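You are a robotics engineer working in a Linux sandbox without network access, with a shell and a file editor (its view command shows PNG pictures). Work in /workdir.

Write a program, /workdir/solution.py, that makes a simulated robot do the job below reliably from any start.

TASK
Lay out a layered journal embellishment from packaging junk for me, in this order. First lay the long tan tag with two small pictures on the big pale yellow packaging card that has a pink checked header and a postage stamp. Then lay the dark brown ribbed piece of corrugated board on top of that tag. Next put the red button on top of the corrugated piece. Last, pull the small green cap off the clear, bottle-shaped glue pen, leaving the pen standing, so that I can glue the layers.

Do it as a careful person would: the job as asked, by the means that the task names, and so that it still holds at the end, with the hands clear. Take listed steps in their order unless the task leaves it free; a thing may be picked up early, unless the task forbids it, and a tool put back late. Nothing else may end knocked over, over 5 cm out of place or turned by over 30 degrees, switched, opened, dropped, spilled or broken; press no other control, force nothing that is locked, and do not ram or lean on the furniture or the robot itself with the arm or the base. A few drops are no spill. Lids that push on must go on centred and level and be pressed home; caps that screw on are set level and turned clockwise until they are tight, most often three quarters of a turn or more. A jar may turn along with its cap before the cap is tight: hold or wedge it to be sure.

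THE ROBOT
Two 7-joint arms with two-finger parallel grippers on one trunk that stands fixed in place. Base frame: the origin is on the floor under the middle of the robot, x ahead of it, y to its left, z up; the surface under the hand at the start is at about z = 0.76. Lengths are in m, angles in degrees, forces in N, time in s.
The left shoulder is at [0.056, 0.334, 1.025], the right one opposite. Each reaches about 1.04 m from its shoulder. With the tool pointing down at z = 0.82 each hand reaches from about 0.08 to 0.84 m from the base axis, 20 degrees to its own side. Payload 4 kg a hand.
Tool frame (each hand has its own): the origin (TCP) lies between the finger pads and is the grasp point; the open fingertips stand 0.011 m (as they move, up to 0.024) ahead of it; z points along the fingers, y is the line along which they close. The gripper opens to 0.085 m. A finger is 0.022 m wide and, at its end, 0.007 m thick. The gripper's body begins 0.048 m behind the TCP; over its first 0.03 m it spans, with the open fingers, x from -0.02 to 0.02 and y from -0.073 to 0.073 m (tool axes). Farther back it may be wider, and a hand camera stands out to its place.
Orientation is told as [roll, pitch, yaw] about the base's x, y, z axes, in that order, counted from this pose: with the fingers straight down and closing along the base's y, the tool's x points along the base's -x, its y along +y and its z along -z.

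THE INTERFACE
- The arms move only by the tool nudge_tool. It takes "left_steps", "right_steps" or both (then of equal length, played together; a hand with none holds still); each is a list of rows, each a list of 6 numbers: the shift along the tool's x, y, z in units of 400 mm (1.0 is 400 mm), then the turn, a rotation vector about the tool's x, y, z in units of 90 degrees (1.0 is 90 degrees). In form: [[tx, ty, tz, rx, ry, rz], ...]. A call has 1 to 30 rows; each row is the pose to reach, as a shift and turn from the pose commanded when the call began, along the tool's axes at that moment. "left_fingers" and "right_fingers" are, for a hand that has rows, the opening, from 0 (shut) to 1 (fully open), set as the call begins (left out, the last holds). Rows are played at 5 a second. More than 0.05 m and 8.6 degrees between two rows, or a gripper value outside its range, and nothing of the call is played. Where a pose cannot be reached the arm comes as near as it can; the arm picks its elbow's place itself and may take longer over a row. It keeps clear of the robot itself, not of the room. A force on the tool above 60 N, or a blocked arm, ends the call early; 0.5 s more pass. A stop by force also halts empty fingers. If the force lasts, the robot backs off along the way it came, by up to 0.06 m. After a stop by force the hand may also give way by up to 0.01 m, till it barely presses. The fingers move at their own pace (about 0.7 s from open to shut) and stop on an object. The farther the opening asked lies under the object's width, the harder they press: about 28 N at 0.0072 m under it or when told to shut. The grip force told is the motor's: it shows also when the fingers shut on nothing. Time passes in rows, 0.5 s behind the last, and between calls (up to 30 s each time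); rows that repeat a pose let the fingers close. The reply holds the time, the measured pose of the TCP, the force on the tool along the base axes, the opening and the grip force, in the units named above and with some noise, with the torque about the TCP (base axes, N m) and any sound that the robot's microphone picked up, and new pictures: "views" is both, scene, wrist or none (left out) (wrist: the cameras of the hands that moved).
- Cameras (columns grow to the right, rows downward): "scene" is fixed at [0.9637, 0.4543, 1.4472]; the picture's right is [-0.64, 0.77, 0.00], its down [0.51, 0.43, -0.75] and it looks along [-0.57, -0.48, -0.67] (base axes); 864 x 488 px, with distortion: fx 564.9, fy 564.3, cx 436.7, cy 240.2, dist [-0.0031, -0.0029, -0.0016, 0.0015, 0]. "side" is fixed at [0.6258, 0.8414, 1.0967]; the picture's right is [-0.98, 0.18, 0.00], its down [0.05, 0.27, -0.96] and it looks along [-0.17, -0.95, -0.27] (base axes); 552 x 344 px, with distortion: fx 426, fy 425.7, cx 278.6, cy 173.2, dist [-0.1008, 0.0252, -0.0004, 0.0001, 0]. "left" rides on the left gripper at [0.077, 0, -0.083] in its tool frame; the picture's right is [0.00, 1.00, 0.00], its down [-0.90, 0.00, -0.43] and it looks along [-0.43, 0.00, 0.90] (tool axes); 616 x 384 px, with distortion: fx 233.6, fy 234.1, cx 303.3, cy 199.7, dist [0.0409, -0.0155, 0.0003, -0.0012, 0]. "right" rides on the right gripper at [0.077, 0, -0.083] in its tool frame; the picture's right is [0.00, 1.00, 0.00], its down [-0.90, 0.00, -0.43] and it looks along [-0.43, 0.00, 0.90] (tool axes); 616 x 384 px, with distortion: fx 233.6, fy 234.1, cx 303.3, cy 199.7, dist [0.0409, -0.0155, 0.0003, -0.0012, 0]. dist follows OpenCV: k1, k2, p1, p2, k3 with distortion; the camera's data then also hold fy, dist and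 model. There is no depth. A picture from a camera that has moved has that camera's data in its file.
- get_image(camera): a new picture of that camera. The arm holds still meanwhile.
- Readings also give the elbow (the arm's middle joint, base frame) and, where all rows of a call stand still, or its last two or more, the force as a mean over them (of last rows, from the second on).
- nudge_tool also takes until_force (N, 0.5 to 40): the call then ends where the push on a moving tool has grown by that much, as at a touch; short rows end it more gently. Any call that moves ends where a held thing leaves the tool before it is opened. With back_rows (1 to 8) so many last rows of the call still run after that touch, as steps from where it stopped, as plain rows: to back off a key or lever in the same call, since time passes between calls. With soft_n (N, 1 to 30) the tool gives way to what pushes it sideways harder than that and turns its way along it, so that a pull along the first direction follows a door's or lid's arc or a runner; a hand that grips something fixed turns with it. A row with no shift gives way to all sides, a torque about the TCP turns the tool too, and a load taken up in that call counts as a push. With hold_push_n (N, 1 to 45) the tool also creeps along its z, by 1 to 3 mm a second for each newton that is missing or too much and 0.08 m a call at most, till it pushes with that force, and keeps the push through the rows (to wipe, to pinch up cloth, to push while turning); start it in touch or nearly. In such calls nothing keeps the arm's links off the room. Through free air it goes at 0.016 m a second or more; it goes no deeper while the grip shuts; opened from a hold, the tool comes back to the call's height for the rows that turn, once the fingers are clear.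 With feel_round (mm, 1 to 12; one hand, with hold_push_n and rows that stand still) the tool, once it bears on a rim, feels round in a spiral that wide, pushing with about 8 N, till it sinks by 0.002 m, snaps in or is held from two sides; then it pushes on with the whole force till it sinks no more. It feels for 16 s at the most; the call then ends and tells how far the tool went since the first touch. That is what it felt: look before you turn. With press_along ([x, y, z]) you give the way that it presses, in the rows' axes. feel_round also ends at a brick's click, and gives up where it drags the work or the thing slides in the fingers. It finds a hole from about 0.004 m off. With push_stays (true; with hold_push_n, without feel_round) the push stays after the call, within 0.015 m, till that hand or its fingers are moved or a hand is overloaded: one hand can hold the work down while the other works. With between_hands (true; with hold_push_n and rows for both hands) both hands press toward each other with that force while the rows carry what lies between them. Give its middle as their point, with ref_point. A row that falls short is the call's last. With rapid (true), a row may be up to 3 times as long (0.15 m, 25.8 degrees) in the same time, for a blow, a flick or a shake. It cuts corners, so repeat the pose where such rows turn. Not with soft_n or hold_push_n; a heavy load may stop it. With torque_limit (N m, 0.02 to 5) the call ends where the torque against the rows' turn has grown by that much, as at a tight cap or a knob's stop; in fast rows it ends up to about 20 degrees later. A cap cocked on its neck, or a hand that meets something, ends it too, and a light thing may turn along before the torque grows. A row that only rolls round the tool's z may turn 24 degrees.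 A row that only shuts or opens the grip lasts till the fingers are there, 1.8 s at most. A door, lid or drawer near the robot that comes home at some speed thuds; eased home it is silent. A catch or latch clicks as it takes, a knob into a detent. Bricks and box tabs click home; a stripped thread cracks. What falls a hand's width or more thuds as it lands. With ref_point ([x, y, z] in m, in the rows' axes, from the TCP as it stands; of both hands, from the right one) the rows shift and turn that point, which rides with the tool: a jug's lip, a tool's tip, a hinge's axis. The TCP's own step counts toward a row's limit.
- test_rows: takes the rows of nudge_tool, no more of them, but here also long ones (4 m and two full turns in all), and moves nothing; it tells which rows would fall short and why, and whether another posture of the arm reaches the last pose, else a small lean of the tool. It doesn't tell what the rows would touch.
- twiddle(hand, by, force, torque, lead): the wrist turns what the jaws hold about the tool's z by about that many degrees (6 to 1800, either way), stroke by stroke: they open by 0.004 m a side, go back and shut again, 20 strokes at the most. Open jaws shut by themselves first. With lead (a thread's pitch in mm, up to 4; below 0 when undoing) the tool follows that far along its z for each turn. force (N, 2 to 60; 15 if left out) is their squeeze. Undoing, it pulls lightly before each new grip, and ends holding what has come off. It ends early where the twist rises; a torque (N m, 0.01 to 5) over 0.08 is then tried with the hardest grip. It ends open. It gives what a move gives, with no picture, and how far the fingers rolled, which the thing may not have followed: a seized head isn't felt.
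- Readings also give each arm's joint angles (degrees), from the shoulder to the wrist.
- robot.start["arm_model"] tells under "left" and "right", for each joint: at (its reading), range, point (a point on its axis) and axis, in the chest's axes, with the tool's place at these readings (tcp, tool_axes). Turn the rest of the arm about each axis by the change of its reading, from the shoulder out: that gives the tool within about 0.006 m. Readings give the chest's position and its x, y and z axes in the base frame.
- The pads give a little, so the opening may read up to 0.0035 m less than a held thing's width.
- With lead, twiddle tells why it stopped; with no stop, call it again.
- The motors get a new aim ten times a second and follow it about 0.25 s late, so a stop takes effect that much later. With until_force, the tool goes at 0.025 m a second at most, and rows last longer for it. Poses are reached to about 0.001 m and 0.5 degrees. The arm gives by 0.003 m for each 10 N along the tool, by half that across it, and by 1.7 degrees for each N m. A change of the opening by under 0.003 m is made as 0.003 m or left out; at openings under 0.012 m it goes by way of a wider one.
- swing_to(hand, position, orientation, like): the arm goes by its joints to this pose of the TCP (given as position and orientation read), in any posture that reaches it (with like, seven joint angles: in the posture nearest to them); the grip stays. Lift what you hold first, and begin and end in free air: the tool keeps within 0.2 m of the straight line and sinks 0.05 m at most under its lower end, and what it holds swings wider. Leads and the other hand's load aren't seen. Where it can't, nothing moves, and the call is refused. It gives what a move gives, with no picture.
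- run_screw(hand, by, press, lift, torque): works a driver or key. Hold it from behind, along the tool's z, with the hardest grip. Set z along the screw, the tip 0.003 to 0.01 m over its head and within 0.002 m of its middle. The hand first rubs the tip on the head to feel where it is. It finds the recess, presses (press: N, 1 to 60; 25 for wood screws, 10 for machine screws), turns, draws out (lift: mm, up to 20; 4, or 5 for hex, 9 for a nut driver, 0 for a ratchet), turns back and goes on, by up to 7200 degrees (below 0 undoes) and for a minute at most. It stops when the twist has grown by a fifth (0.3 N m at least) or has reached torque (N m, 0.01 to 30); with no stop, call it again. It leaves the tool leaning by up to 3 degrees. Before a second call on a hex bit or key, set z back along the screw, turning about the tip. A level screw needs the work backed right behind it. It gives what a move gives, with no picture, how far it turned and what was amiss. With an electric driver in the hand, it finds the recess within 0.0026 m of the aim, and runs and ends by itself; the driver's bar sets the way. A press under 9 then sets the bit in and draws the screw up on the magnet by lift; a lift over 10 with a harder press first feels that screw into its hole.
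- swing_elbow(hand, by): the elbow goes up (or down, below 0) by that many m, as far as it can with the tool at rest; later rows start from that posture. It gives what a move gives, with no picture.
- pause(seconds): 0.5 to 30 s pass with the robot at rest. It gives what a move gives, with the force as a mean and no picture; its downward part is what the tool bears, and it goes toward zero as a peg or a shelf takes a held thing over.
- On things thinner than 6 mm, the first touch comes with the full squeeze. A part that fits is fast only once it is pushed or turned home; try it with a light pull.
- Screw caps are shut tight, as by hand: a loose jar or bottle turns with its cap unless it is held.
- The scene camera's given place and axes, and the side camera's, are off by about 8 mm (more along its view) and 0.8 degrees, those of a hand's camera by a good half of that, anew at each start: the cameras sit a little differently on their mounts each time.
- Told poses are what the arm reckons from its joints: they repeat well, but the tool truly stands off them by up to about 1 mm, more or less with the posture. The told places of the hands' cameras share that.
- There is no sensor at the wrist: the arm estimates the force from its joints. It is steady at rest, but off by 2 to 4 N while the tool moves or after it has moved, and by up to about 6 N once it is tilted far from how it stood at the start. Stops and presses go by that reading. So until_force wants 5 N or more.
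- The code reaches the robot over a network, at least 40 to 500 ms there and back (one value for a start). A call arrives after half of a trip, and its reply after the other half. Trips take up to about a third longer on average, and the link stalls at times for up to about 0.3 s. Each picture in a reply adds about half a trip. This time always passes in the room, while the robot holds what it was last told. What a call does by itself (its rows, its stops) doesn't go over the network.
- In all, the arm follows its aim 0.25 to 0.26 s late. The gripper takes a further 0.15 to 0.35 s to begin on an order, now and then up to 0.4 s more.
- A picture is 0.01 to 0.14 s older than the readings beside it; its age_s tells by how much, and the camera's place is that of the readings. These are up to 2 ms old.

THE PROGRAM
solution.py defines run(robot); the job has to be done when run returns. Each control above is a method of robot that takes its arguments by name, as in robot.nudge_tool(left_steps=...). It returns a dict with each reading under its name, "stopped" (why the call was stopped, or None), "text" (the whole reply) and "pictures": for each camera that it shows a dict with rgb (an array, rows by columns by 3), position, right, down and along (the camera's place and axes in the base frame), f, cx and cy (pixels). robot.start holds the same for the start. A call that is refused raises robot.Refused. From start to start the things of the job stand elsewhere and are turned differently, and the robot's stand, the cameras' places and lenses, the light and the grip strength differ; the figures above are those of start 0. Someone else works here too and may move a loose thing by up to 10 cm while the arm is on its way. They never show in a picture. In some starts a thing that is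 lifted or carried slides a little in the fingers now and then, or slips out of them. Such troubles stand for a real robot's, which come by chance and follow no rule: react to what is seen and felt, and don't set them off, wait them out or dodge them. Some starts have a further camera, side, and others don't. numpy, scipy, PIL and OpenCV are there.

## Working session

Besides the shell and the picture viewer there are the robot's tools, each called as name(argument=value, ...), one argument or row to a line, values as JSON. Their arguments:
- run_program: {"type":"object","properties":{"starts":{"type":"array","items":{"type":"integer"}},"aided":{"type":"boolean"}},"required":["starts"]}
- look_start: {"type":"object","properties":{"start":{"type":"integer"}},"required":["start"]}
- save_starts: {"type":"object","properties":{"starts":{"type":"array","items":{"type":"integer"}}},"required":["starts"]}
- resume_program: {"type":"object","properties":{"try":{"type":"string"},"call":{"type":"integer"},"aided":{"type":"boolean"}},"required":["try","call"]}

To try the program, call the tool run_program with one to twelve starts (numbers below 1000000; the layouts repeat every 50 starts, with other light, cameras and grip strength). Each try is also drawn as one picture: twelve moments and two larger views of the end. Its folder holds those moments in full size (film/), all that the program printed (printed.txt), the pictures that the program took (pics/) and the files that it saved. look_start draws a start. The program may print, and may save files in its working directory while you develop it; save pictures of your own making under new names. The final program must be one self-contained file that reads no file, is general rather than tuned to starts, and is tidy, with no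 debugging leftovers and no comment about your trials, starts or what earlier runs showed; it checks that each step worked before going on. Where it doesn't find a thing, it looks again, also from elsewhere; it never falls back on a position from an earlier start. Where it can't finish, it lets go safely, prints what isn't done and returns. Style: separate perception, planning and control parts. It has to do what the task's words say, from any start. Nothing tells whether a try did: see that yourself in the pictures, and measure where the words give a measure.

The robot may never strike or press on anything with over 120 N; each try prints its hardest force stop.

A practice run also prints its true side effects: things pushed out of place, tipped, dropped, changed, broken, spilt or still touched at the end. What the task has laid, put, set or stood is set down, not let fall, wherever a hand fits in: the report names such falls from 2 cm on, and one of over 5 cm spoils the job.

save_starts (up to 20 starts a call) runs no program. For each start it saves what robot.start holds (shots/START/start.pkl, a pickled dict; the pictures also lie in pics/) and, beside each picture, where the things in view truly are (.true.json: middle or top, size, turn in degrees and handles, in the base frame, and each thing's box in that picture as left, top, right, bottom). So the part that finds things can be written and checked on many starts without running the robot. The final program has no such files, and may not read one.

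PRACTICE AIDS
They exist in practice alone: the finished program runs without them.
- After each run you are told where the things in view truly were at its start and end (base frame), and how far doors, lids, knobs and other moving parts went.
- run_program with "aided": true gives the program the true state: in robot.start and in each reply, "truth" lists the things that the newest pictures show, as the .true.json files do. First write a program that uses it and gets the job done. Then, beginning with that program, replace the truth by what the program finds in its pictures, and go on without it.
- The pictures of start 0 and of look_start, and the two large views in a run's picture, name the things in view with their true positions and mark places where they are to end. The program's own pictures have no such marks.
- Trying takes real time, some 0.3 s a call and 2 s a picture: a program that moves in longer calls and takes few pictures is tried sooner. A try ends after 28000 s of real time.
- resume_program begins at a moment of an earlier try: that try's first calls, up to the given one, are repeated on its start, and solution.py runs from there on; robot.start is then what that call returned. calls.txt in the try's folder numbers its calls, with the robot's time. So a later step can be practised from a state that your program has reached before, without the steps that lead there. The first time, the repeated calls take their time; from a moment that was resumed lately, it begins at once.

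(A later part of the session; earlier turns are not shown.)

```bash
cd /workdir && cat src/d_planning.py src/e_control.py
```

```text
# ======================================================================================================================
# Planning
# ======================================================================================================================

SIGN = {"left": 1, "right": -1}
WRIST_LENGTH, LONGEST_REACH, SHORTEST_REACH = 0.31, 0.72, 0.27  # the reaches are from shoulder to wrist
WIDEST_TURN = 150  # of the hand about the vertical, either way from the middle of the last joint's range


def shoulder(side):
    return np.array([0.056, 0.334 * SIGN[side], 1.025])


def in_reach(side, pose):
    wrist = pose.position - WRIST_LENGTH * tool_axes(pose.angles)[:, 2]
    return SHORTEST_REACH < np.linalg.norm(wrist - shoulder(side)) < LONGEST_REACH


def easiest_yaw(side, points):
    """The yaw at which the last joint is in the middle of its range: the camera is on the far side of the hand."""
    away = np.asarray(points)[..., :2] - shoulder(side)[:2]
    return np.degrees(np.arctan2(away[..., 1], away[..., 0])) + 180 * SIGN[side]


def downward_pose(side, target, yaw, tool_point):
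    """Puts a point of the tool frame on the target, leaning only as the reach demands and best with both fingers level."""
    easiest = easiest_yaw(side, target)
    yaw = np.clip(wrap(yaw, easiest), easiest - WIDEST_TURN, easiest + WIDEST_TURN)
    pitch, roll, _ = heading(yaw - easiest)
    for lean in [(0, k * np.sign(pitch)) for k in range(13)] + [(k * roll, k * pitch) for k in range(32)]:
        angles = np.array([*lean, yaw])
        pose = Pose(target - tool_axes(angles) @ tool_point, angles)
        if in_reach(side, pose):
            return pose
    raise Trouble(f"the {side} hand cannot reach {np.round(target, 2)}")


def tips_pose(side, target, yaw, opening):
    return downward_pose(side, target, yaw, UP * tip_length(opening))


def look_pose(side, target, yaw, height):
    """Has the target in the part of the picture that the fingers leave free, from a camera that high over it."""
    return downward_pose(side, at_height(target, TABLE), yaw, CAMERA_ON_TOOL + height * np.array([-0.14, 0, 1]))


def reaches_upright(side, points):
    distance = np.linalg.norm(np.asarray(points)[..., :2] - shoulder(side)[:2], axis=-1)
    return (distance > SHORTEST_REACH + 0.01) & (distance < LONGEST_REACH - 0.01)


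def nearest_side(point):
    return "left" if point[1] > 0.05 else "right"


# ---- Sliding the tag: it is too thin to pinch off the table, so it is pushed till one end stands over the edge. ----

# `course` holds the tag's x, y and the direction of the push, step by step; `to_follow` counts the strokes after this.
Stroke = namedtuple("Stroke", "side course lead opening to_follow")
# The side pushed, how far the fingers' middle is behind the tag's, their opening, the turn per metre and the most steps.
Push = namedtuple("Push", "quarter_turns lead opening bend steps")

PUSHES = [Push(turns, TAG_HALF_WIDTH + FINGER_WIDTH / 2, 0.066, bend, steps)
          for turns in (1, 3) for bend, steps in ((0, 30), (-380, 30), (380, 30), (-750, 20), (750, 20))]
END_PUSH = Push(0, TAG_HALF_LENGTH + FINGER_WIDTH / 2, 0.044, 0, 16)
PUSHES += [END_PUSH, END_PUSH._replace(quarter_turns=2)]
# Where there is no room beside the tag the fingers press on its face, which it follows only in part.
DRAGS = [Push(turns, 0.0, 0.066, 0, 7) for turns in (1, 3)] + [Push(turns, -0.05, 0.026, 0, 7) for turns in (0, 2)]
# The room kept round the tag, how far in from the table's edge the fingers stay, and the pushes to choose from.
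Care = namedtuple("Care", "margin outermost pushes")
CARES = [Care(0.018, 0.008, PUSHES), Care(0.008, 0.0, PUSHES), Care(0.008, 0.004, PUSHES + DRAGS)]
PUSH_STEP, RUN_UP = 0.006, 0.006
FREE_STRIP = 0.255  # along the table's edge; farther in, the fingers would drag papers that hardly show
GRIP_OFFSET, DEEPEST_GRIP, SHALLOWEST_GRIP = 0.012, 0.02, 0.014  # aside of the tag's axis, and in from its end


def level(angles):
    return np.stack([np.cos(np.radians(angles)), np.sin(np.radians(angles))], -1)


def overhang_depth(tag, edge):
    """How far the lower finger can go in under the tag's near end before it meets the table's edge."""
    angle = np.radians(wrap(tag.angle, 0, 180))
    beyond = edge - 0.002 - tag.centre[0] + (GRIP_OFFSET - FINGER_WIDTH / 2) * abs(np.sin(angle))
    return TAG_HALF_LENGTH + beyond / max(np.cos(angle), 0.1)


def ready_to_grip(tag, edge):
    """The right hand comes from beyond the edge and at a slant, which keeps its wrist clear of the trunk."""
    direction = wrap(tag.angle, 0, 180)
    end = tag.centre - TAG_HALF_LENGTH * heading(direction)
    return -60 < direction < -41 and end[0] > 0.267 and -0.33 < tag.centre[1] < -0.11 \
        and overhang_depth(tag, edge) > SHALLOWEST_GRIP


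def at_the_edge(states, edge, _):
    """The tag's places that a push aims for: well inside what is ready to grip, and safe from tipping over the edge."""
    inside, angle = states[..., 0] - edge, wrap(states[..., 2], 0, 180)
    return (np.abs(inside - 0.026) < 0.004) & (np.abs(angle + 49) < 3.5) & (np.abs(states[..., 1] + 0.22) < 0.085)


def on_the_way(states, edge, tag):
    """The places to make do with while the edge is too many strokes away: nearer to the open part of the table."""
    middle = np.array([edge + 0.13, -0.15])
    return np.linalg.norm(states[..., :2] - middle, axis=-1) < level_distance(tag.centre, middle) - 0.04


def courses(states, push):
    """Where the tag goes from each state (x, y, angle) under this push, step by step."""
    directions = states[:, 2:] + 90 * push.quarter_turns + push.bend * PUSH_STEP * np.arange(push.steps + 1)
    moves = np.cumsum(PUSH_STEP * level((directions[:, 1:] + directions[:, :-1]) / 2), axis=1)
    places = states[:, None, :2] + np.pad(moves, ((0, 0), (1, 0), (0, 0)))
    return np.concatenate([places, directions[..., None]], -1)


def tag_gap(course, push, gap_at):
    """The tag's distance from other things all along courses."""
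    along, across = (level(course[..., 2] - 90 * push.quarter_turns + turn) for turn in (0, 90))
    spots = [(x, y) for x in np.linspace(-1, 1, 7) for y in (-1, 1)] + [(x, y) for x in (-1, 1) for y in (-0.33, 0.33)]
    return np.minimum.reduce([gap_at(course[..., :2] + x * TAG_HALF_LENGTH * along + y * TAG_HALF_WIDTH * across)
                              for x, y in spots])


def possible_steps(course, push, edge, gap_at, care):
    """For each hand, a mask of the steps through which it can follow the courses."""
    ahead, aside = level(course[..., 2]), level(course[..., 2] + 90) * (push.opening + FINGER_THICKNESS) / 2
    hand, gap = course[..., :2] - push.lead * ahead, tag_gap(course, push, gap_at)
    free = gap > np.minimum(care.margin, gap[:, :1] - 0.002)
    free &= course[..., 0] > np.minimum(edge + 0.021, course[:, :1, 0] - 1e-4)
    for back in (0, RUN_UP + 0.008):
        fingers = np.array([hand + aside, hand - aside]) - back * ahead
        outer, inner = fingers[..., 0].min(axis=0) - edge, fingers[..., 0].max(axis=0) - edge
        free &= gap_at(fingers).min(axis=0) > care.margin / 2 + 0.008
        free &= (outer > care.outermost) & (inner > 0.004) & (inner < FREE_STRIP + 0.012 * (push in DRAGS))
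    for side in ("right", "left"):
        easiest = easiest_yaw(side, hand)
        middle = course[:, push.steps // 3, 2:]
        yaw = course[..., 2] - middle + wrap(middle, easiest[:, :1], 180)
        able = free & reaches_upright(side, hand) & (np.abs(yaw - easiest) < WIDEST_TURN)
        yield side, np.logical_and.accumulate(able & (SIGN[side] * hand[..., 1] > -0.16), axis=1)


def search_strokes(tag, edge, gap_at, care, most, aim):
    """The first of the fewest strokes that bring the tag past the other things to what is aimed for; or None."""
    states, costs, firsts = np.array([[*tag.centre[:2], tag.angle]]), np.zeros(1), None
    strokes, visited = [], np.zeros(0, int)
    for made in range(most):
        reached = []
        for push in care.pushes:
            course = courses(states, push)
            taken = np.zeros(course.shape[:2], bool)
            taken[:, 0] = True
            for side, able in possible_steps(course, push, edge, gap_at, care):
                rows, steps = np.nonzero(able & ~taken)
                taken |= able
                first = len(strokes) + np.arange(len(steps)) if firsts is None else firsts[rows]
                if firsts is None:
                    strokes += [Stroke(side, course[0, :step + 1], push.lead, push.opening, 0) for step in steps]
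                cost = costs[rows] + 3 * abs(push.lead - 0.042) + 0.2 * (side == "left") + steps * PUSH_STEP * (2 + abs(push.bend) / 300)
                reached.append((course[rows, steps] - (0, 0, 90 * push.quarter_turns), cost, first))
        states, costs, firsts = (np.concatenate(part) for part in zip(*reached))
        done = aim(states, edge, tag)
        if done.any():
            return strokes[firsts[done][np.argmin(costs[done])]]._replace(to_follow=made)
        order = np.argsort(costs)
        order = order[states[order, 0] > min(edge + 0.035, tag.centre[0])]
        cells = (np.round(states[order] % (9, 9, 180) / (0.012, 0.02, 8)) @ (100000, 100, 1)).astype(int)
        cells, unique = np.unique(cells, return_index=True)
        keep = order[unique[~np.isin(cells, visited)]]
        states, costs, firsts, visited = states[keep], costs[keep], firsts[keep], np.union1d(visited, cells)
    return None


def plan_push(tag, edge, gap_at, last):
    """The next stroke on the tag's way to the edge, or None; a plan once begun may use up some of its room."""
    choices = [(care, last.to_follow, at_the_edge) for care in CARES[:2] if last]
    choices += [(care, 5, at_the_edge) for care in CARES] + [(care, 3, on_the_way) for care in CARES[1:]]
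    strokes = (search_strokes(tag, edge, gap_at, *choice) for choice in choices)
    return next((stroke for stroke in strokes if stroke), None)


def inward_stroke(tag, card):
    """For a tag with only its far end on the card, a push along itself till the fingers are at the card; or None."""
    direction = wrap(tag.angle, card.angle, 180)
    middles, half = tag.centre + PUSH_STEP * np.arange(30)[:, None] * heading(direction), TAG_HALF_LENGTH * heading(direction)
    middles = middles[np.logical_and.accumulate(beyond(CARD, card, middles - half) > 0.004)]
    if len(middles) < 2 or beyond(CARD, card, tag.centre + half) > -0.003 or not lies_on(TAG, middles[-1], card, AMPLE):
        return None
    return Stroke("left", np.c_[middles[:, :2], np.full(len(middles), direction)], END_PUSH.lead, END_PUSH.opening, 0)


def stroke_poses(stroke, tag):
    """The hand's poses for a stroke, fitted to where the tag now is, with the fingertips at the table's height."""
    start = stroke.course[0]
    turn = wrap(tag.angle - start[2], 0, 90)
    middles = Place(at_height(tag.centre, TABLE), turn).carry(stroke.course[:, :2] - start[:2])
    directions = stroke.course[:, 2] + turn
    hands = [middles[0] - (stroke.lead + RUN_UP) * heading(directions[0])]
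    hands += [middle - stroke.lead * heading(direction) for middle, direction in zip(middles, directions)]
    halfway = directions[len(directions) // 2]
    yaws = np.r_[directions[0], directions] - halfway + wrap(halfway, easiest_yaw(stroke.side, hands[0]), 180)
    return [Pose(hand + UP * tip_length(stroke.opening), np.array([0, 0, yaw])) for hand, yaw in zip(hands, yaws)]


# ---- Holding the tag by its faces: the right hand points along it and a little down, one finger above the other. ----

TAG_SLOPE, TAG_DROOP, RELEASE_SLOPE = 20, 3, 40


def tag_grip_pose(end, direction, slope, depth):
    """The pose in which the fingers reach `depth` past the tag's near end, whose middle is at `end`."""
    angles = np.array([slope - 90, 0, direction + 90])
    along = tool_axes(angles)[:, 2]
    return Pose(end - GRIP_OFFSET * heading(direction + 90) + (depth - tip_length(0.002)) * along, angles)


def held_end(pose, depth):
    """The middle of the tag's near end and the direction of its far one, for a hand that holds it in this pose."""
    direction = pose.angles[2] - 90
    return pose.position - tag_grip_pose(np.zeros(3), direction, TAG_SLOPE, depth).position, direction


def near_end(far_end, direction, rise):
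    """The middle of the tag's near end when that is `rise` higher than the far one."""
    return far_end - np.sqrt((2 * TAG_HALF_LENGTH) ** 2 - rise ** 2) * heading(direction) + rise * UP


def raised_tag_pose(far_end, direction, depth, slope=TAG_SLOPE):
    rise = 2 * TAG_HALF_LENGTH * np.sin(np.radians(slope))
    return tag_grip_pose(near_end(far_end, direction, rise), direction, TAG_SLOPE, depth)


def tag_lowering_poses(far_end, direction, depth, opening):
    """With the far end at rest, the lower finger brings the near end down as far as the hand fits under it."""
    highest = 2 * TAG_HALF_LENGTH * np.sin(np.radians(TAG_SLOPE)) - opening / 2
    lowest = 0.002 + FINGER_THICKNESS * np.cos(np.radians(RELEASE_SLOPE)) + depth * np.sin(np.radians(RELEASE_SLOPE))
    poses = []
    for slope, rise in np.linspace((TAG_SLOPE, highest), (RELEASE_SLOPE, lowest), 12):
        pose = tag_grip_pose(near_end(far_end, direction, rise), direction, slope, depth)
        poses.append(shifted(pose, np.cross(tool_axes(pose.angles)[:, 2], heading(direction + 90)) * opening / 2))
    return poses


def tag_landing(card):
    """Where the tag's far end goes on the card, short of the stamp, and the direction from which it is laid."""
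    direction = np.clip(wrap(card.angle, 0, 180), -25, 30)
    return card.centre + (TAG_HALF_LENGTH - 0.004) * heading(direction) + CARD.thickness * UP, direction


# ---- Pinching the piece and the button from above. ----

# The opening to come down with, the thing's width between the fingers, the opening asked to hold it,
# how much narrower it gets per length along its x axis, and how far off its middle it may be taken.
Pinch = namedtuple("Pinch", "opening width squeeze taper offset")
PINCHES = {PIECE.name: Pinch(0.052, 0.037, 0.033, 0.32, 0.015), BUTTON.name: Pinch(0.034, 0.016, 0.009, 0, 0.0045),
           CAP.name: Pinch(0.029, 0.013, 0.004, 0, 0)}


def pinch_pose(side, shape, place, edge, gap_at, layers, tried):
    """The pinch with most room for the fingers: across a long thing, from any side round the button.

    The fingers must get as low as the thing's underside and no lower. So they keep clear of each of the layers, given
    as (shape, place), unless it bears the thing where they grip and at least one of them comes down on it.
    The pinch that is preferred changes with the number of those tried before.
    """
    pinch, easiest = PINCHES[shape.name], easiest_yaw(side, place.centre)
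    yaws = easiest + np.arange(-90, 91, 10) if shape is BUTTON else wrap(place.angle, easiest, 180)
    yaws, offsets = (grid.ravel() for grid in np.meshgrid(yaws, np.linspace(-pinch.offset, pinch.offset, 7)))
    middles = place.centre[:2] + offsets[:, None] * level(yaws)
    landing, gripping = (np.array([middles + x * FINGER_WIDTH / 2 * level(yaws) + y * span / 2 * level(yaws + 90)
                                   for x in (-1, 0, 1) for y in (-1, 1)])
                         for span in (pinch.opening + FINGER_THICKNESS, pinch.width))
    rooms = [gap_at(landing).min(axis=0), 0.016 + landing[..., 0].min(axis=0) - edge]
    for layer in layers:
        lands, grips = beyond(*layer, landing).min(axis=0), beyond(*layer, gripping)
        bears = grips.max(axis=0) if shape is PIECE else beyond(*layer, place.centre)
        rooms.append(0.015 + 2 * np.maximum(np.minimum(lands, grips.min(axis=0)), -np.maximum(lands, bears)))
    whim = np.sin(2.4 * tried)
    costs = 1e-4 * np.abs(yaws - easiest - 90 * whim) + 0.6 * np.abs(offsets - 0.01 * whim * (shape is PIECE))
    best = np.argmax(np.minimum(np.min(rooms, axis=0), 0.022) - costs)
    return tips_pose(side, at_height(middles[best], place.centre[2]), yaws[best], pinch.opening)


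def free_spot(edge, gap_at, near, room, sides):
    """The bare place on the table nearest to `near` that has this much room and that these hands reach."""
    spots = np.stack(np.meshgrid(edge + np.arange(0.07, 0.25, 0.01), np.arange(-0.3, 0.4, 0.01)), -1).reshape(-1, 2)
    fit = np.logical_and.reduce([gap_at(spots) > room] + [reaches_upright(side, spots) for side in sides])
    if not fit.any():
        raise Trouble("the table has no free place")
    return at_height(spots[fit][np.argmin(np.linalg.norm(spots[fit] - near[:2], axis=1))], TABLE)


# How far a layer's middle may be from that of the one under it, along and across; and a factor that still has it well borne.
LEEWAYS, AMPLE = {TAG.name: (0.035, 0.025), PIECE.name: (0.022, 0.012), BUTTON.name: (0.015, 0.007)}, 1.6


def lies_on(shape, middle, support, factor=1.0):
    return bool(np.all(np.abs(support.local(middle)) < factor * np.array(LEEWAYS[shape.name])))


# ---- The pen: the left hand holds its body from the side and the right hand takes the cap from above the other side. ----

def slanted_pose(side, target, directions, slope, tool_point):
    """Puts a point of the tool frame on the target, camera up, pointing in the first direction that is in reach."""
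    for direction in directions:
        angles = np.array([0, 90 - slope, direction + 180 * SIGN[side]])
        pose = Pose(target - tool_axes(angles) @ tool_point, angles)
        if in_reach(side, pose):
            return pose
    raise Trouble(f"the {side} hand cannot reach {np.round(target, 2)}")


def pen_hold_pose(cap):
    return slanted_pose("left", cap - 0.047 * UP, (-60, -50, -40, -30), 20, 0.005 * UP)


def cap_grip_pose(cap):
    return slanted_pose("right", cap + 0.004 * UP, (55, 45, 35, 25), 45, 0.017 * UP)


def backed_off(pose, distance, rise=0.0):
    """The same pose, this far back along the tool and this much higher."""
    return shifted(pose, rise * UP - distance * tool_axes(pose.angles)[:, 2])


# ---- A fallen cap is brought into the open, turned to lie along the right hand, and tilted up onto its base. ----

HEEL = np.array([-FINGER_WIDTH / 2, 0, tip_length(PINCHES[CAP.name].opening)])  # the fingertips' corner away from the camera
RIGHTING_DIRECTION, RIGHTING_SLOPES = 88, (104, 22)


def in_the_open(cap, pen):
    return pen[0] - cap.centre[0] > 0.15


def fetching_directions(cap, pen):
    """The directions for a slanted pinch of the cap that have the pen ahead of the fingertips or well aside."""
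    offsets = {turn: Place(cap.centre, turn).local(pen) for turn in (-10, 20, -35, 45, -60, 70)}
    return [turn for turn, (ahead, aside) in offsets.items() if ahead > 0.027 or abs(aside) > 0.1]


def fetching_pose(side, cap, direction):
    return slanted_pose(side, cap.centre - 0.003 * heading(direction), [direction], 45, HEEL)


def ready_to_right(cap, spot):
    return level_distance(cap.centre, spot) < 0.04 and abs(wrap(cap.angle - RIGHTING_DIRECTION)) < 25


def righting_pose(cap, slope):
    """The hand round the lying cap with its heel just past the base, the fingers' lowest corner on the table."""
    if abs(wrap(cap.angle - RIGHTING_DIRECTION)) > 40:
        raise Trouble("the cap has turned away")
    heel = cap.centre - (CAP_HALF_LENGTH + 0.001) * heading(cap.angle)
    heel = heel + FINGER_WIDTH * max(0.0, -np.cos(np.radians(slope))) * UP
    return slanted_pose("right", heel, [cap.angle], slope, HEEL)


# ======================================================================================================================
# Control
# ======================================================================================================================

PARKING = {side: Pose(np.array([0.4, 0.44 * sign, 1.0]), np.array([0, 0, 120.0 * sign])) for side, sign in SIGN.items()}
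PARKING_JOINTS = {side: [15 * sign, 20, 0, 95, 0, 65, 70] for side, sign in SIGN.items()}
ABOVE_ALL = 0.92  # from this height of the TCP on, the fingers clear the pen
SIDEWAYS, SIDEWAYS_JOINTS = Pose(np.array([0.33, -0.17, 0.93]), np.array([-70, 0, 45.0])), [70, 45, -17, 121, 55, 88, 95]


class Link:
    """The robot and its newest readings."""

    def __init__(self, robot):
        self.robot, self.readings = robot, robot.start

    def call(self, control, **arguments):
        """Runs a control that moves; gives the reason why it stopped early, if it did."""
        try:
            self.readings = getattr(self.robot, control)(**arguments)
        except self.robot.Refused as refusal:
            raise Trouble(f"{control} was refused: {refusal}") from None
        return self.readings["stopped"]


def between(start, goal, step):
    """Poses from one to the other, near enough to each other to be played as rows."""
    shift, turn = goal.position - start.position, goal.angles - start.angles
    rows = int(max(1, np.ceil(np.linalg.norm(shift) / step), np.ceil(np.abs(turn).sum() / 8)))
    return [Pose(start.position + shift * k / rows, start.angles + turn * k / rows) for k in range(1, rows + 1)]


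class Arm:
    """One arm with its gripper and camera."""

    def __init__(self, link, side):
        self.link, self.side = link, side
        self.mount, self.asked_opening = np.zeros(6), FULL_OPENING
        self.yaw_guide = 0.0  # near the true yaw, to tell in which turn the told one is meant

    def reading(self, name):
        return self.link.readings[f"{self.side}_{name}"]

    @property
    def pose(self):
        roll, pitch, yaw = self.reading("orientation")
        return Pose(np.array(self.reading("position"), float), np.array([roll, pitch, wrap(yaw, self.yaw_guide)]))

    @property
    def opening(self):
        return float(self.reading("grip_width"))

    def holds(self, thinnest=0.0003, thickest=FULL_OPENING):
        """Whether something that thick keeps the fingers apart. The grip force alone won't tell, as it lapses at times."""
        held_open = self.opening > self.asked_opening + 0.002 or not self.asked_opening
        return thinnest < self.opening < thickest and (held_open or self.reading("gripper_force") > 4)

    def is_at(self, goal, within=0.004):
        turn = Rotation.from_matrix(tool_axes(self.pose.angles).T @ tool_axes(goal.angles))
        return np.linalg.norm(self.pose.position - goal.position) < within and turn.magnitude() < np.radians(2.5)

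    def look(self):
        picture = self.link.robot.get_image(camera=self.side)["pictures"][self.side]
        return View(picture, self.pose, self.opening, self.mount)

    def play(self, poses, opening=None, **options):
        """Goes through the poses; gives the reason why it stopped early, if it did."""
        if opening is not None:
            self.asked_opening = min(opening, FULL_OPENING)
            options[f"{self.side}_fingers"] = self.asked_opening / FULL_OPENING
        while poses:
            start = self.pose
            poses = between(start, poses[0], 0.045) + poses[1:]
            axes, part, poses = tool_axes(start.angles), poses[:20], poses[20:]
            rows = [np.r_[axes.T @ (pose.position - start.position) / 0.4,
                          Rotation.from_matrix(axes.T @ tool_axes(pose.angles)).as_rotvec(degrees=True) / 90].tolist()
                    for pose in part]
            self.yaw_guide = (start.angles[2] + part[-1].angles[2]) / 2
            stopped = self.link.call("nudge_tool", **{f"{self.side}_steps": rows}, **options)
            if stopped:
                return stopped
        return None

    def move(self, *goals, step=0.04, opening=None):
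        """Goes through the goals in straight lines and makes sure that it has come to the last."""
        poses = [self.pose]
        for goal in goals:
            poses += between(poses[-1], goal, step)
        stopped = self.play(poses[1:], opening)
        if not stopped and not self.is_at(goals[-1]):
            stopped = self.play(between(self.pose, goals[-1], step))
        if stopped or not self.is_at(goals[-1]):
            raise Trouble(f"the {self.side} hand fell short: {stopped or 'out of reach'}")

    def travel(self, goal, opening=None):
        """Goes up, across and down; a hand that is above everything on the table sinks as it goes across."""
        start = self.pose
        top = max(goal.position[2], min(start.position[2], ABOVE_ALL))
        self.move(shifted(start, max(0.0, top - start.position[2]) * UP), Pose(at_height(goal.position, top), goal.angles),
                  goal, opening=opening)

    def rise(self, distance, step=0.02):
        self.move(shifted(self.pose, distance * UP), step=step)

    def set_fingers(self, opening):
        self.play([self.pose] * 2, opening)

    def swing(self, goal, joints):
        """Goes through free air to the goal, in the posture nearest to these joint angles."""
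        self.yaw_guide = goal.angles[2]
        orientation = [float(wrap(angle)) for angle in goal.angles]
        stopped = self.link.call("swing_to", hand=self.side, position=goal.position.tolist(), orientation=orientation, like=joints)
        if stopped or not self.is_at(goal, 0.01):
            raise Trouble(f"the {self.side} hand fell short: {stopped or 'out of reach'}")

    def park(self):
        """Takes the hand out of the way and the arm back to a posture with room in all its joints."""
        if self.is_at(PARKING[self.side], 0.01):
            return
        start = self.pose
        if start.position[2] < 0.97:
            inward = min(0.0, 0.5 - start.position[0]) * heading(0)
            top = shifted(start, max(0.0, ABOVE_ALL - start.position[2]) * UP)
            clear = Pose(at_height(start.position + inward, 0.97), start.angles)
            self.play(between(start, top, 0.04) + between(top, clear, 0.04))
        self.swing(PARKING[self.side], PARKING_JOINTS[self.side])

    def touch_down(self, goal, slack=0.002):
        """Comes down gently till the hand bears on something at about the goal's height."""
        stopped = self.play(between(self.pose, shifted(goal, 0.008 * UP), 0.005), until_force=10)
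        if stopped:
            raise Trouble(f"the {self.side} hand did not get down: {stopped}")
        last = np.inf
        for _ in range(5):
            stopped = self.play(between(self.pose, shifted(goal, -(slack + 0.003) * UP), 0.002), until_force=5)
            if stopped and "force" not in stopped:
                raise Trouble(f"the {self.side} hand was stopped: {stopped}")
            above = self.pose.position[2] - goal.position[2]
            if above < slack or last - above < 0.0007:  # a stop higher up may be a false one: it counts once it repeats
                return above
            last = above
        return last
```

```bash
cd /workdir && cat src/f_job.py; cat dev/debug.py dev/build.sh dev/sum.sh dev/lg.sh
```

```text
# ======================================================================================================================
# The job
# ======================================================================================================================

# Places over the table for the left hand's camera (x, y, yaw, height); the right hand's are their mirror images.
NEAR_LOOKOUTS = [(0.52, 0.25, 90, 0.32), (0.53, 0.06, 130, 0.24), (0.42, 0.16, 180, 0.31), (0.5, 0.14, 240, 0.17)]
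FAR_LOOKOUTS = [(0.7, 0.14, 170, 0.31), (0.76, 0.02, 100, 0.33), (0.64, -0.02, 100, 0.33), (0.66, 0.3, 120, 0.33),
                (0.45, 0.4, 190, 0.3)]
TRIES = 7  # of each step
HOVER, CARRY = 0.03, 0.018  # the fingertips' height over the table before they come down, and while they carry


class Job:
    def __init__(self, robot):
        self.link = Link(robot)
        self.arms = {side: Arm(self.link, side) for side in SIGN}
        self.left, self.right = self.arms["left"], self.arms["right"]
        self.edge = self.map = self.cap = self.standing_pen = None
        self.places, self.pinches = {}, Counter()

    # ---- Looking ----

    def free_arm(self, side):
        """This side's arm, once the other is out of its way."""
        self.arms["left" if side == "right" else "right"].park()
        return self.arms[side]

    def views_from(self, side, lookouts):
        arm, sign = self.free_arm(side), SIGN[side]
        for x, y, yaw, height in lookouts:
            arm.travel(look_pose(side, (x, sign * y), sign * yaw, height), FULL_OPENING)
            yield arm.look()

    def survey(self):
        """Finds how the hands' cameras sit, where the table ends and what lies on it."""
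        views = []
        for side in ("right", "left"):
            arm, own = self.arms[side], []
            arm.park()
            for lookouts in (NEAR_LOOKOUTS, FAR_LOOKOUTS):
                own += self.views_from(side, lookouts)
                arm.mount, agreeing = fit_mount(own, (0.5, 0.15 * SIGN[side]))
                if agreeing > 80:
                    break
            views += [view.remounted(arm.mount) for view in own]
        self.edge = find_table_edge(views)
        if self.edge is None:
            raise Trouble("the table's edge was not found")
        views += self.views_from("left", FAR_LOOKOUTS[:3])
        self.map = TableMap(self.edge)
        for view in sorted(views, key=lambda view: -view.position[2]):
            self.map.update(view)
        for shape in (TAG, CARD, PIECE, BUTTON):
            self.places[shape.name] = find_flat(views, shape, self.edge)
        self.cap = find_cap(views)

    def lower_layers(self, shape):
        """The (shape, place) pairs of the layers that the thing could come to lie on."""
        return [(layer, self.places[layer.name]) for layer in LOWER_LAYERS[shape.name] if self.places[layer.name]]

    def spot(self, view, shape, reach, least_seen):
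        """Finds the thing near its last known place; keeps and gives the new place, or gives None."""
        place = find_flat([view], shape, self.edge, self.places[shape.name].centre, reach, least_seen)
        if place:
            under = [layer.thickness for layer, where in self.lower_layers(shape) if beyond(layer, where, place.centre) < 0]
            place = self.places[shape.name] = place._replace(centre=at_height(place.centre, TABLE + sum(under)))
        return place

    def glance(self, arm, shape):
        return self.spot(arm.look(), shape, 0.05, 0.4)

    def look_over(self, shape, side):
        """Looks at the thing's last known place from above; gives its new place or None."""
        known = self.places[shape.name]
        arm = self.free_arm(side or nearest_side(known.centre))
        for turn, height in ((0, 0.24), (50, 0.33), (-50, 0.33)):
            arm.travel(look_pose(arm.side, known.centre, easiest_yaw(arm.side, known.centre) + turn, height), FULL_OPENING)
            view = arm.look()
            self.map.update(view)
            if self.spot(view, shape, 0.03, 0.75) or self.spot(view, shape, 0.14, 0.75):
                return self.places[shape.name]
        return None

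    def locate(self, shape, side=None):
        """Looks for the thing where it was last seen, and then all over the table."""
        place = self.places[shape.name] and self.look_over(shape, side)
        for lookouts, looker in product((NEAR_LOOKOUTS, FAR_LOOKOUTS), SIGN):
            if not place:
                self.places[shape.name] = find_flat(self.views_from(looker, lookouts), shape, self.edge)
                place = self.places[shape.name] and self.look_over(shape, side)
        if not place:
            raise Trouble(f"the {shape.name} was not found")
        return place

    def gap_at(self, *shapes):
        return self.map.clearance([(shape, self.places[shape.name]) for shape in shapes])

    def hover(self, arm, shape, pose_for, opening):
        """Brings the fingers over the thing and looks once more, since it may have been moved meanwhile."""
        for _ in range(3):
            before = self.places[shape.name]
            arm.travel(shifted(pose_for(before), HOVER * UP), FULL_OPENING)
            place = self.glance(arm, shape)
            if not place:
                break
            if level_distance(place.centre, before.centre) < 0.008:
                arm.set_fingers(opening)
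                return place
        raise Trouble(f"the {shape.name} is no longer where it was")

    # ---- The tag ----

    def push_tag(self, stroke):
        arm = self.free_arm(stroke.side)
        planned = self.places[TAG.name]
        tag = self.hover(arm, TAG, lambda place: stroke_poses(stroke, place)[0], stroke.opening)
        if level_distance(tag.centre, planned.centre) > 0.008 or abs(wrap(tag.angle - planned.angle, 0, 180)) > 6:
            return
        poses = stroke_poses(stroke, tag)
        above = arm.touch_down(poses[0])
        if above > 0.003:
            raise Trouble("something is under the fingers")
        stopped = arm.play([shifted(pose, (above - 0.001) * UP) for pose in poses[1:]])
        end = stroke.course[-1]
        arm.move(shifted(arm.pose, 0.003 * UP - 0.002 * heading(end[2])), shifted(arm.pose, HOVER * UP), step=0.015)
        self.places[TAG.name] = Place(at_height(end, TABLE), tag.angle + end[2] - stroke.course[0, 2])
        if stopped:
            raise Trouble(f"the push was stopped: {stopped}")

    def bring_tag_to_edge(self):
        stroke, movable = None, [BUTTON, PIECE]
        for _ in range(16):
            tag = self.locate(TAG)
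            if ready_to_grip(tag, self.edge):
                return
            stroke = plan_push(tag, self.edge, self.gap_at(TAG), stroke)
            if stroke:
                self.push_tag(stroke)
            else:
                self.clear_the_way(tag, movable)
        raise Trouble("the tag did not get to the table's edge")

    def clear_the_way(self, tag, movable):
        """Takes the nearest of these other layers away from the tag, and off the list."""
        distances = [level_distance(self.locate(shape).centre, tag.centre) for shape in movable]
        if min(distances, default=1) > 0.2:
            raise Trouble("no way was found to slide the tag")
        self.set_aside(movable.pop(np.argmin(distances)), np.array([self.edge + 0.12, max(0.1, tag.centre[1] + 0.25)]))

    def grip_tag(self):
        """Takes the overhanging end between the fingers and lifts the tag; gives how deep it is held."""
        arm, tag = self.free_arm("right"), self.places[TAG.name]
        direction, depth = wrap(tag.angle, 0, 180), min(DEEPEST_GRIP, overhang_depth(tag, self.edge))
        far_end = at_height(tag.centre, TABLE + TAG.thickness) + TAG_HALF_LENGTH * heading(direction)
        pose = raised_tag_pose(far_end, direction, depth, 0)
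        beside = shifted(pose, 0.05 * heading(90))
        arm.park()
        arm.swing(SIDEWAYS, SIDEWAYS_JOINTS)
        arm.move(shifted(beside, 0.05 * UP), beside, step=0.025, opening=0.032)
        arm.move(pose, step=0.008)
        arm.set_fingers(0.016)
        arm.play([raised_tag_pose(far_end, direction, depth, slope) for slope in np.linspace(2, TAG_SLOPE, 10)])
        arm.set_fingers(0.0)
        if not arm.holds(thickest=0.005):
            raise Trouble("the fingers shut on nothing")
        arm.rise(0.016, 0.005)
        return depth

    def carry_tag(self, depth):
        """Takes the tag over the card while the left hand watches both; gives the landing that the hand is to aim for."""
        arm, watcher = self.right, self.left
        watcher.travel(look_pose("left", self.places[CARD.name].centre + (0.0, 0.07, 0), 180, 0.28), FULL_OPENING)
        for short in (0.17, 0.0):
            view = watcher.look()
            self.spot(view, CARD, 0.12, 0.4)
            far_end, direction = tag_landing(self.places[CARD.name])
            self.places[TAG.name] = Place(far_end - (TAG_HALF_LENGTH + short) * heading(direction), direction)
            if not short:
                far_end = far_end - find_tag_slide(view, *held_end(arm.pose, depth), TAG_SLOPE + TAG_DROOP, self.edge)
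            arm.move(shifted(raised_tag_pose(far_end, direction, depth), 0.016 * UP - short * heading(direction)), step=0.02)
        return far_end, direction

    def put_tag(self, far_end, direction, depth):
        arm = self.right
        arm.move(shifted(raised_tag_pose(far_end, direction, depth), 0.002 * UP), step=0.004)
        arm.set_fingers(0.02)
        arm.play(tag_lowering_poses(far_end, direction, depth, 0.02))
        arm.move(shifted(arm.pose, -0.035 * heading(direction)), step=0.003)
        arm.move(shifted(arm.pose, 0.08 * UP - 0.05 * heading(direction)))

    def lay_tag(self):
        card, tag = self.locate(CARD, "left"), self.locate(TAG)
        if not lies_on(TAG, tag.centre, card, AMPLE) and not inward_stroke(tag, card):
            self.bring_tag_to_edge()
            depth = self.grip_tag()
            self.put_tag(*self.carry_tag(depth), depth)
            tag, card = self.locate(TAG, "left"), self.glance(self.left, CARD) or self.places[CARD.name]
        if not lies_on(TAG, tag.centre, card) and inward_stroke(tag, card):
            self.push_tag(inward_stroke(tag, card))
            tag, card = self.locate(TAG, "left"), self.glance(self.left, CARD) or card
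        if not lies_on(TAG, tag.centre, card, AMPLE):
            raise Trouble("the tag did not end on the card")

    # ---- The piece and the button ----

    def pick(self, arm, shape, pose_for=None):
        """Pinches the thing and lifts it a little; gives how far its middle is ahead of the fingers' in the hand's yaw.

        The hand comes from above, unless `pose_for` gives another pose for the thing's place.
        """
        pinch, layers = PINCHES[shape.name], self.lower_layers(shape)
        gap_at, tried = self.gap_at(shape, *(layer for layer, _ in layers)), self.pinches[shape.name]
        self.pinches[shape.name] += 1
        pose_for = pose_for or (lambda place: pinch_pose(arm.side, shape, place, self.edge, gap_at, layers, tried))
        place = self.hover(arm, shape, pose_for, pinch.opening)
        pose = pose_for(place)
        above = arm.touch_down(pose)
        if above > 0.004:
            raise Trouble("something is under the fingers")
        arm.move(shifted(pose, (above + tip_length(pinch.width) - tip_length(pinch.opening) - 0.0007) * UP))
        narrowing = pinch.taper * place.local(pose.position)[0]
        arm.set_fingers(pinch.squeeze - narrowing)
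        if not arm.holds(pinch.width - narrowing - 0.004, pinch.width - narrowing + 0.008):
            raise Trouble(f"the fingers did not get hold of the {shape.name}")
        arm.rise(CARRY, 0.006)
        return (place.centre - backed_off(pose, -tip_length(pinch.opening)).position) @ heading(pose.angles[2])

    def carry(self, arm, shape, goal):
        """Takes the held thing, low over the table, to above the goal."""
        try:
            arm.move(Pose(at_height(goal.position, TABLE + CARRY + tip_length(arm.opening)), goal.angles), step=0.025)
        finally:
            self.places[shape.name] = Place(at_height(arm.pose.position, TABLE), 0.0)
        if not arm.holds():
            raise Trouble(f"the {shape.name} slipped out")

    def put(self, arm, shape, target, goal):
        """Sets the held thing down at the target, which the hand does in the pose `goal`."""
        self.carry(arm, shape, goal)
        arm.touch_down(goal, slack=0.003)
        arm.rise(0.0007 if arm.holds() else 0.005)
        arm.set_fingers(arm.opening + 0.011)
        arm.rise(HOVER, 0.008)
        self.places[shape.name] = Place(target, 0.0)

    def set_aside(self, shape, near):
        place = self.locate(shape)
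        sides = [side for side in ("right", "left") if reaches_upright(side, place.centre)]
        arm = self.free_arm(nearest_side(place.centre) if len(sides) != 1 else sides[0])
        spot = free_spot(self.edge, self.gap_at(shape), near, 0.035 + np.abs(shape.outline).max(), SIGN)
        self.pick(arm, shape)
        self.put(arm, shape, spot, tips_pose(arm.side, spot, arm.pose.angles[2], arm.opening))
        self.locate(shape, arm.side)

    def is_laid(self, shape, support):
        """Whether the thing lies on the middle of the support; after several pinches, well on it will do."""
        factor = AMPLE if self.pinches[shape.name] > 3 else 1.0
        return lies_on(shape, self.places[shape.name].centre, self.places[support.name], factor)

    def stack(self, shape, support):
        """Lays the thing on the middle of the support, with the fingers closing across the support."""
        place = self.locate(shape)
        if place.centre[1] < -0.16 or place.centre[1] < 0 and not reaches_upright("left", place.centre):
            self.set_aside(shape, np.array([self.edge + 0.15, 0.0]))
        base = self.locate(support, "left")
        if self.is_laid(shape, support):
            return
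        arm, yaw = self.left, wrap(base.angle, easiest_yaw("left", base.centre), 180)
        ahead = self.pick(arm, shape)
        if level_distance(arm.pose.position, base.centre) > 0.12:
            self.carry(arm, shape, tips_pose("left", base.centre + 0.16 * heading(yaw), yaw, arm.opening))
        top = base.centre + support.thickness * UP
        self.put(arm, shape, top, tips_pose("left", top - ahead * heading(yaw), yaw, arm.opening))
        self.locate(shape, "left")
        self.locate(support, "left")
        if not self.is_laid(shape, support):
            raise Trouble(f"the {shape.name} did not end on the middle of the {support.name}")

    # ---- The pen ----

    def locate_cap(self):
        views = []
        if self.cap is not None:
            lookouts = [(*(self.cap[:2] + offset), 100, 0.33) for offset in ((-0.19, -0.06), (-0.06, 0.02))]
            views += self.views_from("left", lookouts)
        for side in ("left", "right", None):
            self.cap = find_cap(views)
            if self.cap is not None:
                return self.cap
            if side:
                views += self.views_from(side, FAR_LOOKOUTS[1:4] + NEAR_LOOKOUTS[:2])
        raise Trouble("the glue pen's cap was not found")

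    def sight_cap(self):
        """Finds the cap anew from where the two hands are; gives the left hand's view."""
        view = self.left.look()
        cap = find_cap([view, self.right.look()])
        if cap is None or np.linalg.norm(cap - self.cap) > 0.015:
            raise Trouble("the glue pen is no longer where it was")
        self.cap = cap
        return view

    def hold_pen(self):
        """Takes the pen's body in the left hand, with the right one waiting near the cap."""
        holder, puller = self.left, self.right
        cap = self.locate_cap()
        self.free_arm("left").travel(backed_off(pen_hold_pose(cap), 0.08, 0.09), 0.062)
        holder.move(backed_off(pen_hold_pose(cap), 0.06), step=0.02)
        puller.travel(backed_off(cap_grip_pose(cap), 0.09), 0.04)
        self.standing_pen = self.sight_cap()
        hold = pen_hold_pose(self.cap)
        holder.move(backed_off(hold, 0.04), hold, step=0.008)
        puller.move(backed_off(cap_grip_pose(self.cap), 0.04), step=0.02)
        self.sight_cap()
        holder.set_fingers(0.027)
        if not holder.holds(0.026, 0.04):
            raise Trouble("the fingers did not get hold of the pen")

    def pull_cap(self):
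        self.hold_pen()
        self.sight_cap()
        puller = self.right
        puller.move(cap_grip_pose(self.cap), step=0.006)
        puller.set_fingers(0.004)
        if not puller.holds(0.008, 0.017):
            raise Trouble("the fingers did not get hold of the cap")
        grip = puller.pose
        puller.play([shifted(grip, rise * UP) for rise in (*np.arange(0.003, 0.02, 0.003), 0.026, 0.034)])
        if shows_green_at(self.left.look(), self.cap):
            raise Trouble("the cap stayed on the pen")

    def release_pen(self):
        holder, before, self.standing_pen = self.left, self.standing_pen, None
        holder.set_fingers(0.062)
        holder.move(backed_off(holder.pose, 0.04), step=0.008)
        holder.move(before.hand, step=0.02)
        if likeness(before, holder.look(), self.cap - 0.085 * UP, self.cap - 0.015 * UP) < 0.5:
            print("The glue pen may not be standing as it did.")

    # ---- The cap ----

    def lower_cap(self):
        """Stands the cap that was pulled off on the nearest bare part of the table."""
        arm = self.right
        spot = free_spot(self.edge, self.gap_at(), self.cap, 0.04, ["right"])
        rest = shifted(cap_grip_pose(self.cap), spot + 0.008 * UP - self.cap)
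        self.places[CAP.name] = Place(at_height((spot + self.cap) / 2, TABLE), 0.0)
        if not arm.holds():
            raise Trouble("the cap slipped out")
        arm.move(shifted(arm.pose, 0.06 * heading(bearing(spot - self.cap))), shifted(rest, 0.03 * UP), step=0.025)
        self.places[CAP.name] = Upright(spot, 0.0)
        arm.touch_down(rest, slack=0.004)
        arm.set_fingers(0.03)
        arm.move(backed_off(arm.pose, 0.04, 0.03), step=0.01)

    def fetch_cap(self, cap, spot):
        """Brings the cap out from beside the pen, each time from another direction in case something is in the way."""
        directions = fetching_directions(cap, self.cap)
        if not directions:
            raise Trouble("the cap lies too near the glue pen")
        direction = directions[self.pinches[CAP.name] % len(directions)]
        arm = self.free_arm("left" if direction < 0 else "right")
        self.pick(arm, CAP, lambda place: fetching_pose(arm.side, place, direction))
        held = self.places[CAP.name].centre
        self.put(arm, CAP, spot, shifted(arm.pose, spot - held - CARRY * UP))

    def turn_cap(self, cap, spot):
        arm = self.free_arm("right" if reaches_upright("right", cap.centre) else "left")
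        self.pick(arm, CAP)
        yaw = arm.pose.angles[2] + RIGHTING_DIRECTION - self.places[CAP.name].angle
        self.put(arm, CAP, spot, tips_pose(arm.side, spot, yaw, arm.opening))

    def right_cap(self):
        arm = self.free_arm("right")
        self.pick(arm, CAP, lambda place: righting_pose(place, RIGHTING_SLOPES[0]))
        poses = [righting_pose(self.places[CAP.name], slope) for slope in np.linspace(*RIGHTING_SLOPES, 6)]
        arm.move(*(shifted(pose, CARRY * UP) for pose in poses[1:]))
        arm.touch_down(poses[-1])
        arm.set_fingers(0.03)
        arm.move(backed_off(arm.pose, 0.04), backed_off(arm.pose, 0.04, 0.08), step=0.01)
        arm.park()

    def put_cap_down(self):
        """Leaves the cap standing on the table, also if it has fallen on the way."""
        if self.standing_pen:
            self.lower_cap()
            self.release_pen()
        for _ in range(6):
            self.locate(CAP, "left")
            cap = self.locate(CAP, "left")  # now from straight above
            if isinstance(cap, Upright):
                return
            spot = free_spot(self.edge, self.gap_at(CAP), np.array([self.edge + 0.17, 0.0]), 0.06, SIGN)
            if ready_to_right(cap, spot):
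                self.right_cap()
            elif in_the_open(cap, self.cap):
                self.turn_cap(cap, spot)
            else:
                self.fetch_cap(cap, spot)
        raise Trouble("the cap does not stand")

    # ---- The whole ----

    def finish(self):
        """Makes sure that the layers still lie as they were laid, and takes the hands away."""
        card = self.locate(CARD, "left")
        tag, piece, button = (self.glance(self.left, shape) for shape in (TAG, PIECE, BUTTON))
        if not (tag and lies_on(TAG, tag.centre, card, AMPLE)):
            self.lay_tag()
        if not (piece and self.is_laid(PIECE, TAG)):
            self.stack(PIECE, TAG)
        if not (button and self.is_laid(BUTTON, PIECE)):
            self.stack(BUTTON, PIECE)
        self.free_arm("left").park()

    def withdraw(self, arm):
        """Sets down what the hand holds, lets go and takes it away."""
        if arm is self.left and self.standing_pen:
            self.release_pen()
        elif arm.holds():
            low = Pose(at_height(arm.pose.position, TABLE + tip_length(arm.opening)), arm.pose.angles)
            arm.play(between(arm.pose, low, 0.003), until_force=5)
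            arm.set_fingers(arm.opening + 0.015)
        if arm.pose.position[2] < ABOVE_ALL:
            eased = shifted(arm.pose, 0.015 * UP)
            arm.play(between(arm.pose, eased, 0.005) + between(eased, backed_off(eased, 0.05), 0.01))
        arm.park()

    def attempt(self, step, *arguments):
        for left_over in reversed(range(TRIES)):
            try:
                return step(*arguments)
            except Trouble as trouble:
                print(f"Trouble: {trouble}.")
                for arm in (self.right, self.left):
                    with suppress(Trouble):
                        self.withdraw(arm)
                if not left_over:
                    raise


def run(robot):
    job = Job(robot)
    steps = [("looking over the table", job.survey),
             ("laying the tag on the card", job.lay_tag),
             ("laying the corrugated piece on the tag", job.stack, PIECE, TAG),
             ("putting the red button on the piece", job.stack, BUTTON, PIECE),
             ("pulling the cap off the glue pen", job.pull_cap),
             ("setting the cap down", job.put_cap_down),
             ("checking the layers and clearing the hands", job.finish)]
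    try:
        while steps:
            job.attempt(*steps[0][1:])
            print(f"Done: {steps.pop(0)[0]}.")
    except Trouble as trouble:
        print(f"Stopped: {trouble}. Not done: {'; '.join(step[0] for step in steps)}.")


# ---- development tail ----
import pickle as _pk, inspect as _ins
_NAMES={'tag':'finished kraft tag','card':'cream hang card with a checked header','corrugated piece':'piece of inked corrugated board','red button':'red button','cap':'cap of the glue pen','pen':'glue pen'}
_T={}; _log=open('log.txt','w'); _views=[]; _n=[0]; _finds=[]
def _p(*a): print('%3d'%_n[0],*a,file=_log,flush=True)
def _true(shape):
    t=_T.get(_NAMES[shape.name])
    if t is None: return None
    c=np.array(t['centre']); a=t['yaw']
    if shape is TAG: return Place(Place(c,a).carry(np.array([-0.002,-0.0017])),a+0.5)
    if shape is PIECE: return Place(Place(c,a+78).carry(np.array([-0.0003,-0.0068])),a+78)
    if shape is CARD: return Place(Place(c,a+90).carry(np.array([-0.0095,0.001])),a+90)
    return Place(c,0)
def _note(r):
    _n[0]+=1
    for t in r.get('truth') or []:
        o=_T.get(t['name']); _T[t['name']]=t
        if o and 'yaw' in t and (np.linalg.norm(np.array(o['centre'])-t['centre'])>0.0025 or abs(o['tilt']-t['tilt'])>3): _p('      ~',t['name'][:14],t['centre'],t['yaw'],t['tilt'],t['foot_top_z'])
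        elif o: _T[t['name']]=dict(o) if 0 else t
_call=Link.call
def _c(self,control,**k):
    who=[f.function for f in _ins.stack(0)[1:6] if f.function not in('play',)]
    try: return _call(self,control,**k)
    finally:
        r=self.readings; h=k.get('hand') or ('left' if 'left_steps' in k else 'right')
        _n[0]+=1; _p('t%.0f'%r['time_s'],'<'.join(who[:3]),h[0],r[h+'_position'],[round(x) for x in r[h+'_orientation']],'Fz',r[h+'_wrist_force'][2],'w',r[h+'_grip_width'],r[h+'_gripper_force'],'q',[round(x) for x in r[h+'_joint angles']],(r['stopped'] or '')[:90]); _n[0]-=1; _note(r)
Link.call=_c
def _look(self):
    r=self.link.robot.get_image(camera=self.side); _note(r)
    v=View(r['pictures'][self.side],self.pose,self.opening,self.mount); v.n=_n[0]
    _views.append(dict(n=_n[0],side=self.side,pic={k:x for k,x in v.picture.items() if k!='rgb'},hand=tuple(v.hand),opening=v.opening,mount=self.mount.copy(),T=dict(_T))); _pk.dump(_views,open('views.pkl','wb'))
    return v
Arm.look=_look
_ff=find_flat
def find_flat(views,shape,edge,centre=None,reach=0.27,least=0.85):
    p=_ff(views,shape,edge,centre,reach,least); t=_true(shape)
    s='none' if p is None else '%s %.0f'%(np.round(p.centre,3).tolist(),p.angle)
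    if p and t: s+=' err %s %.1f'%(np.round(t.local(at_height(p.centre,t.centre[2]))*1000,1).tolist(),0 if shape is BUTTON else wrap(p.angle-t.angle,0,180))
    _p('   find',shape.name,reach,s)
    return p
_fc=find_cap
def find_cap(views):
    p=_fc(views); t=_T.get(_NAMES['cap']); _p('   find cap',p if p is None else np.round(p,4).tolist(),'err',t and p is not None and np.round((p-t['centre'])*1000,1).tolist()); return p
_fm=fit_mount
def fit_mount(v,c):
    m,n=_fm(v,c); _p('   mount',np.round(m[:3]*1000,1),np.round(m[3:],2),n); return m,n
_fe=find_table_edge
def find_table_edge(v):
    e=_fe(v); _p('   edge',e); return e
_pp=plan_push
def plan_push(*a):
    s=_pp(*a); _p('   plan',s and (s.side,s.opening,np.round(s.course[[0,-1]],3).tolist())); return s
_lk=likeness
def likeness(*a):
    x=_lk(*a); _p('   likeness',x); return x
_print=print
def print(*a,**k):
    if 'file' not in k: _print('%3d'%_n[0],'>>',*a,file=_log,flush=True)
    _print(*a,**k)
_run=run
def run(robot):
    _note(robot.start); _n[0]=0; _run(robot)
_fs=find_tag_slide
def find_tag_slide(*a):
    x=_fs(*a); _p('   slide',x if x is None else np.round(x*1000,1)); return x
#!/bin/sh
cd /workdir; cat src/[a-z]_*.py > solution.py; [ "$1" = debug ] && cat dev/debug.py >> solution.py; python3 -m py_compile solution.py && wc -l solution.py
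#!/bin/sh
# sum.sh NNN : short account of each start of a batch
for d in /workdir/runs/$1_start*; do echo "== $d"; grep -E ">> (Trou|Stop|The)|   find .* none|None|   plan|likeness" $d/log.txt | sed 's/ q \[[^]]*\]//' | cut -c1-130 | head -${2:-14}; done
#!/bin/sh
# lg.sh run from to : compact log
awk -v a=${2:-0} -v b=${3:-9999} '$1>=a && $1<=b' /workdir/runs/$1*/log.txt | sed 's/ q \[[^]]*\]//; s/stopped in row [0-9]* ([a-z]* hand): //' | cut -c1-${4:-140}
```

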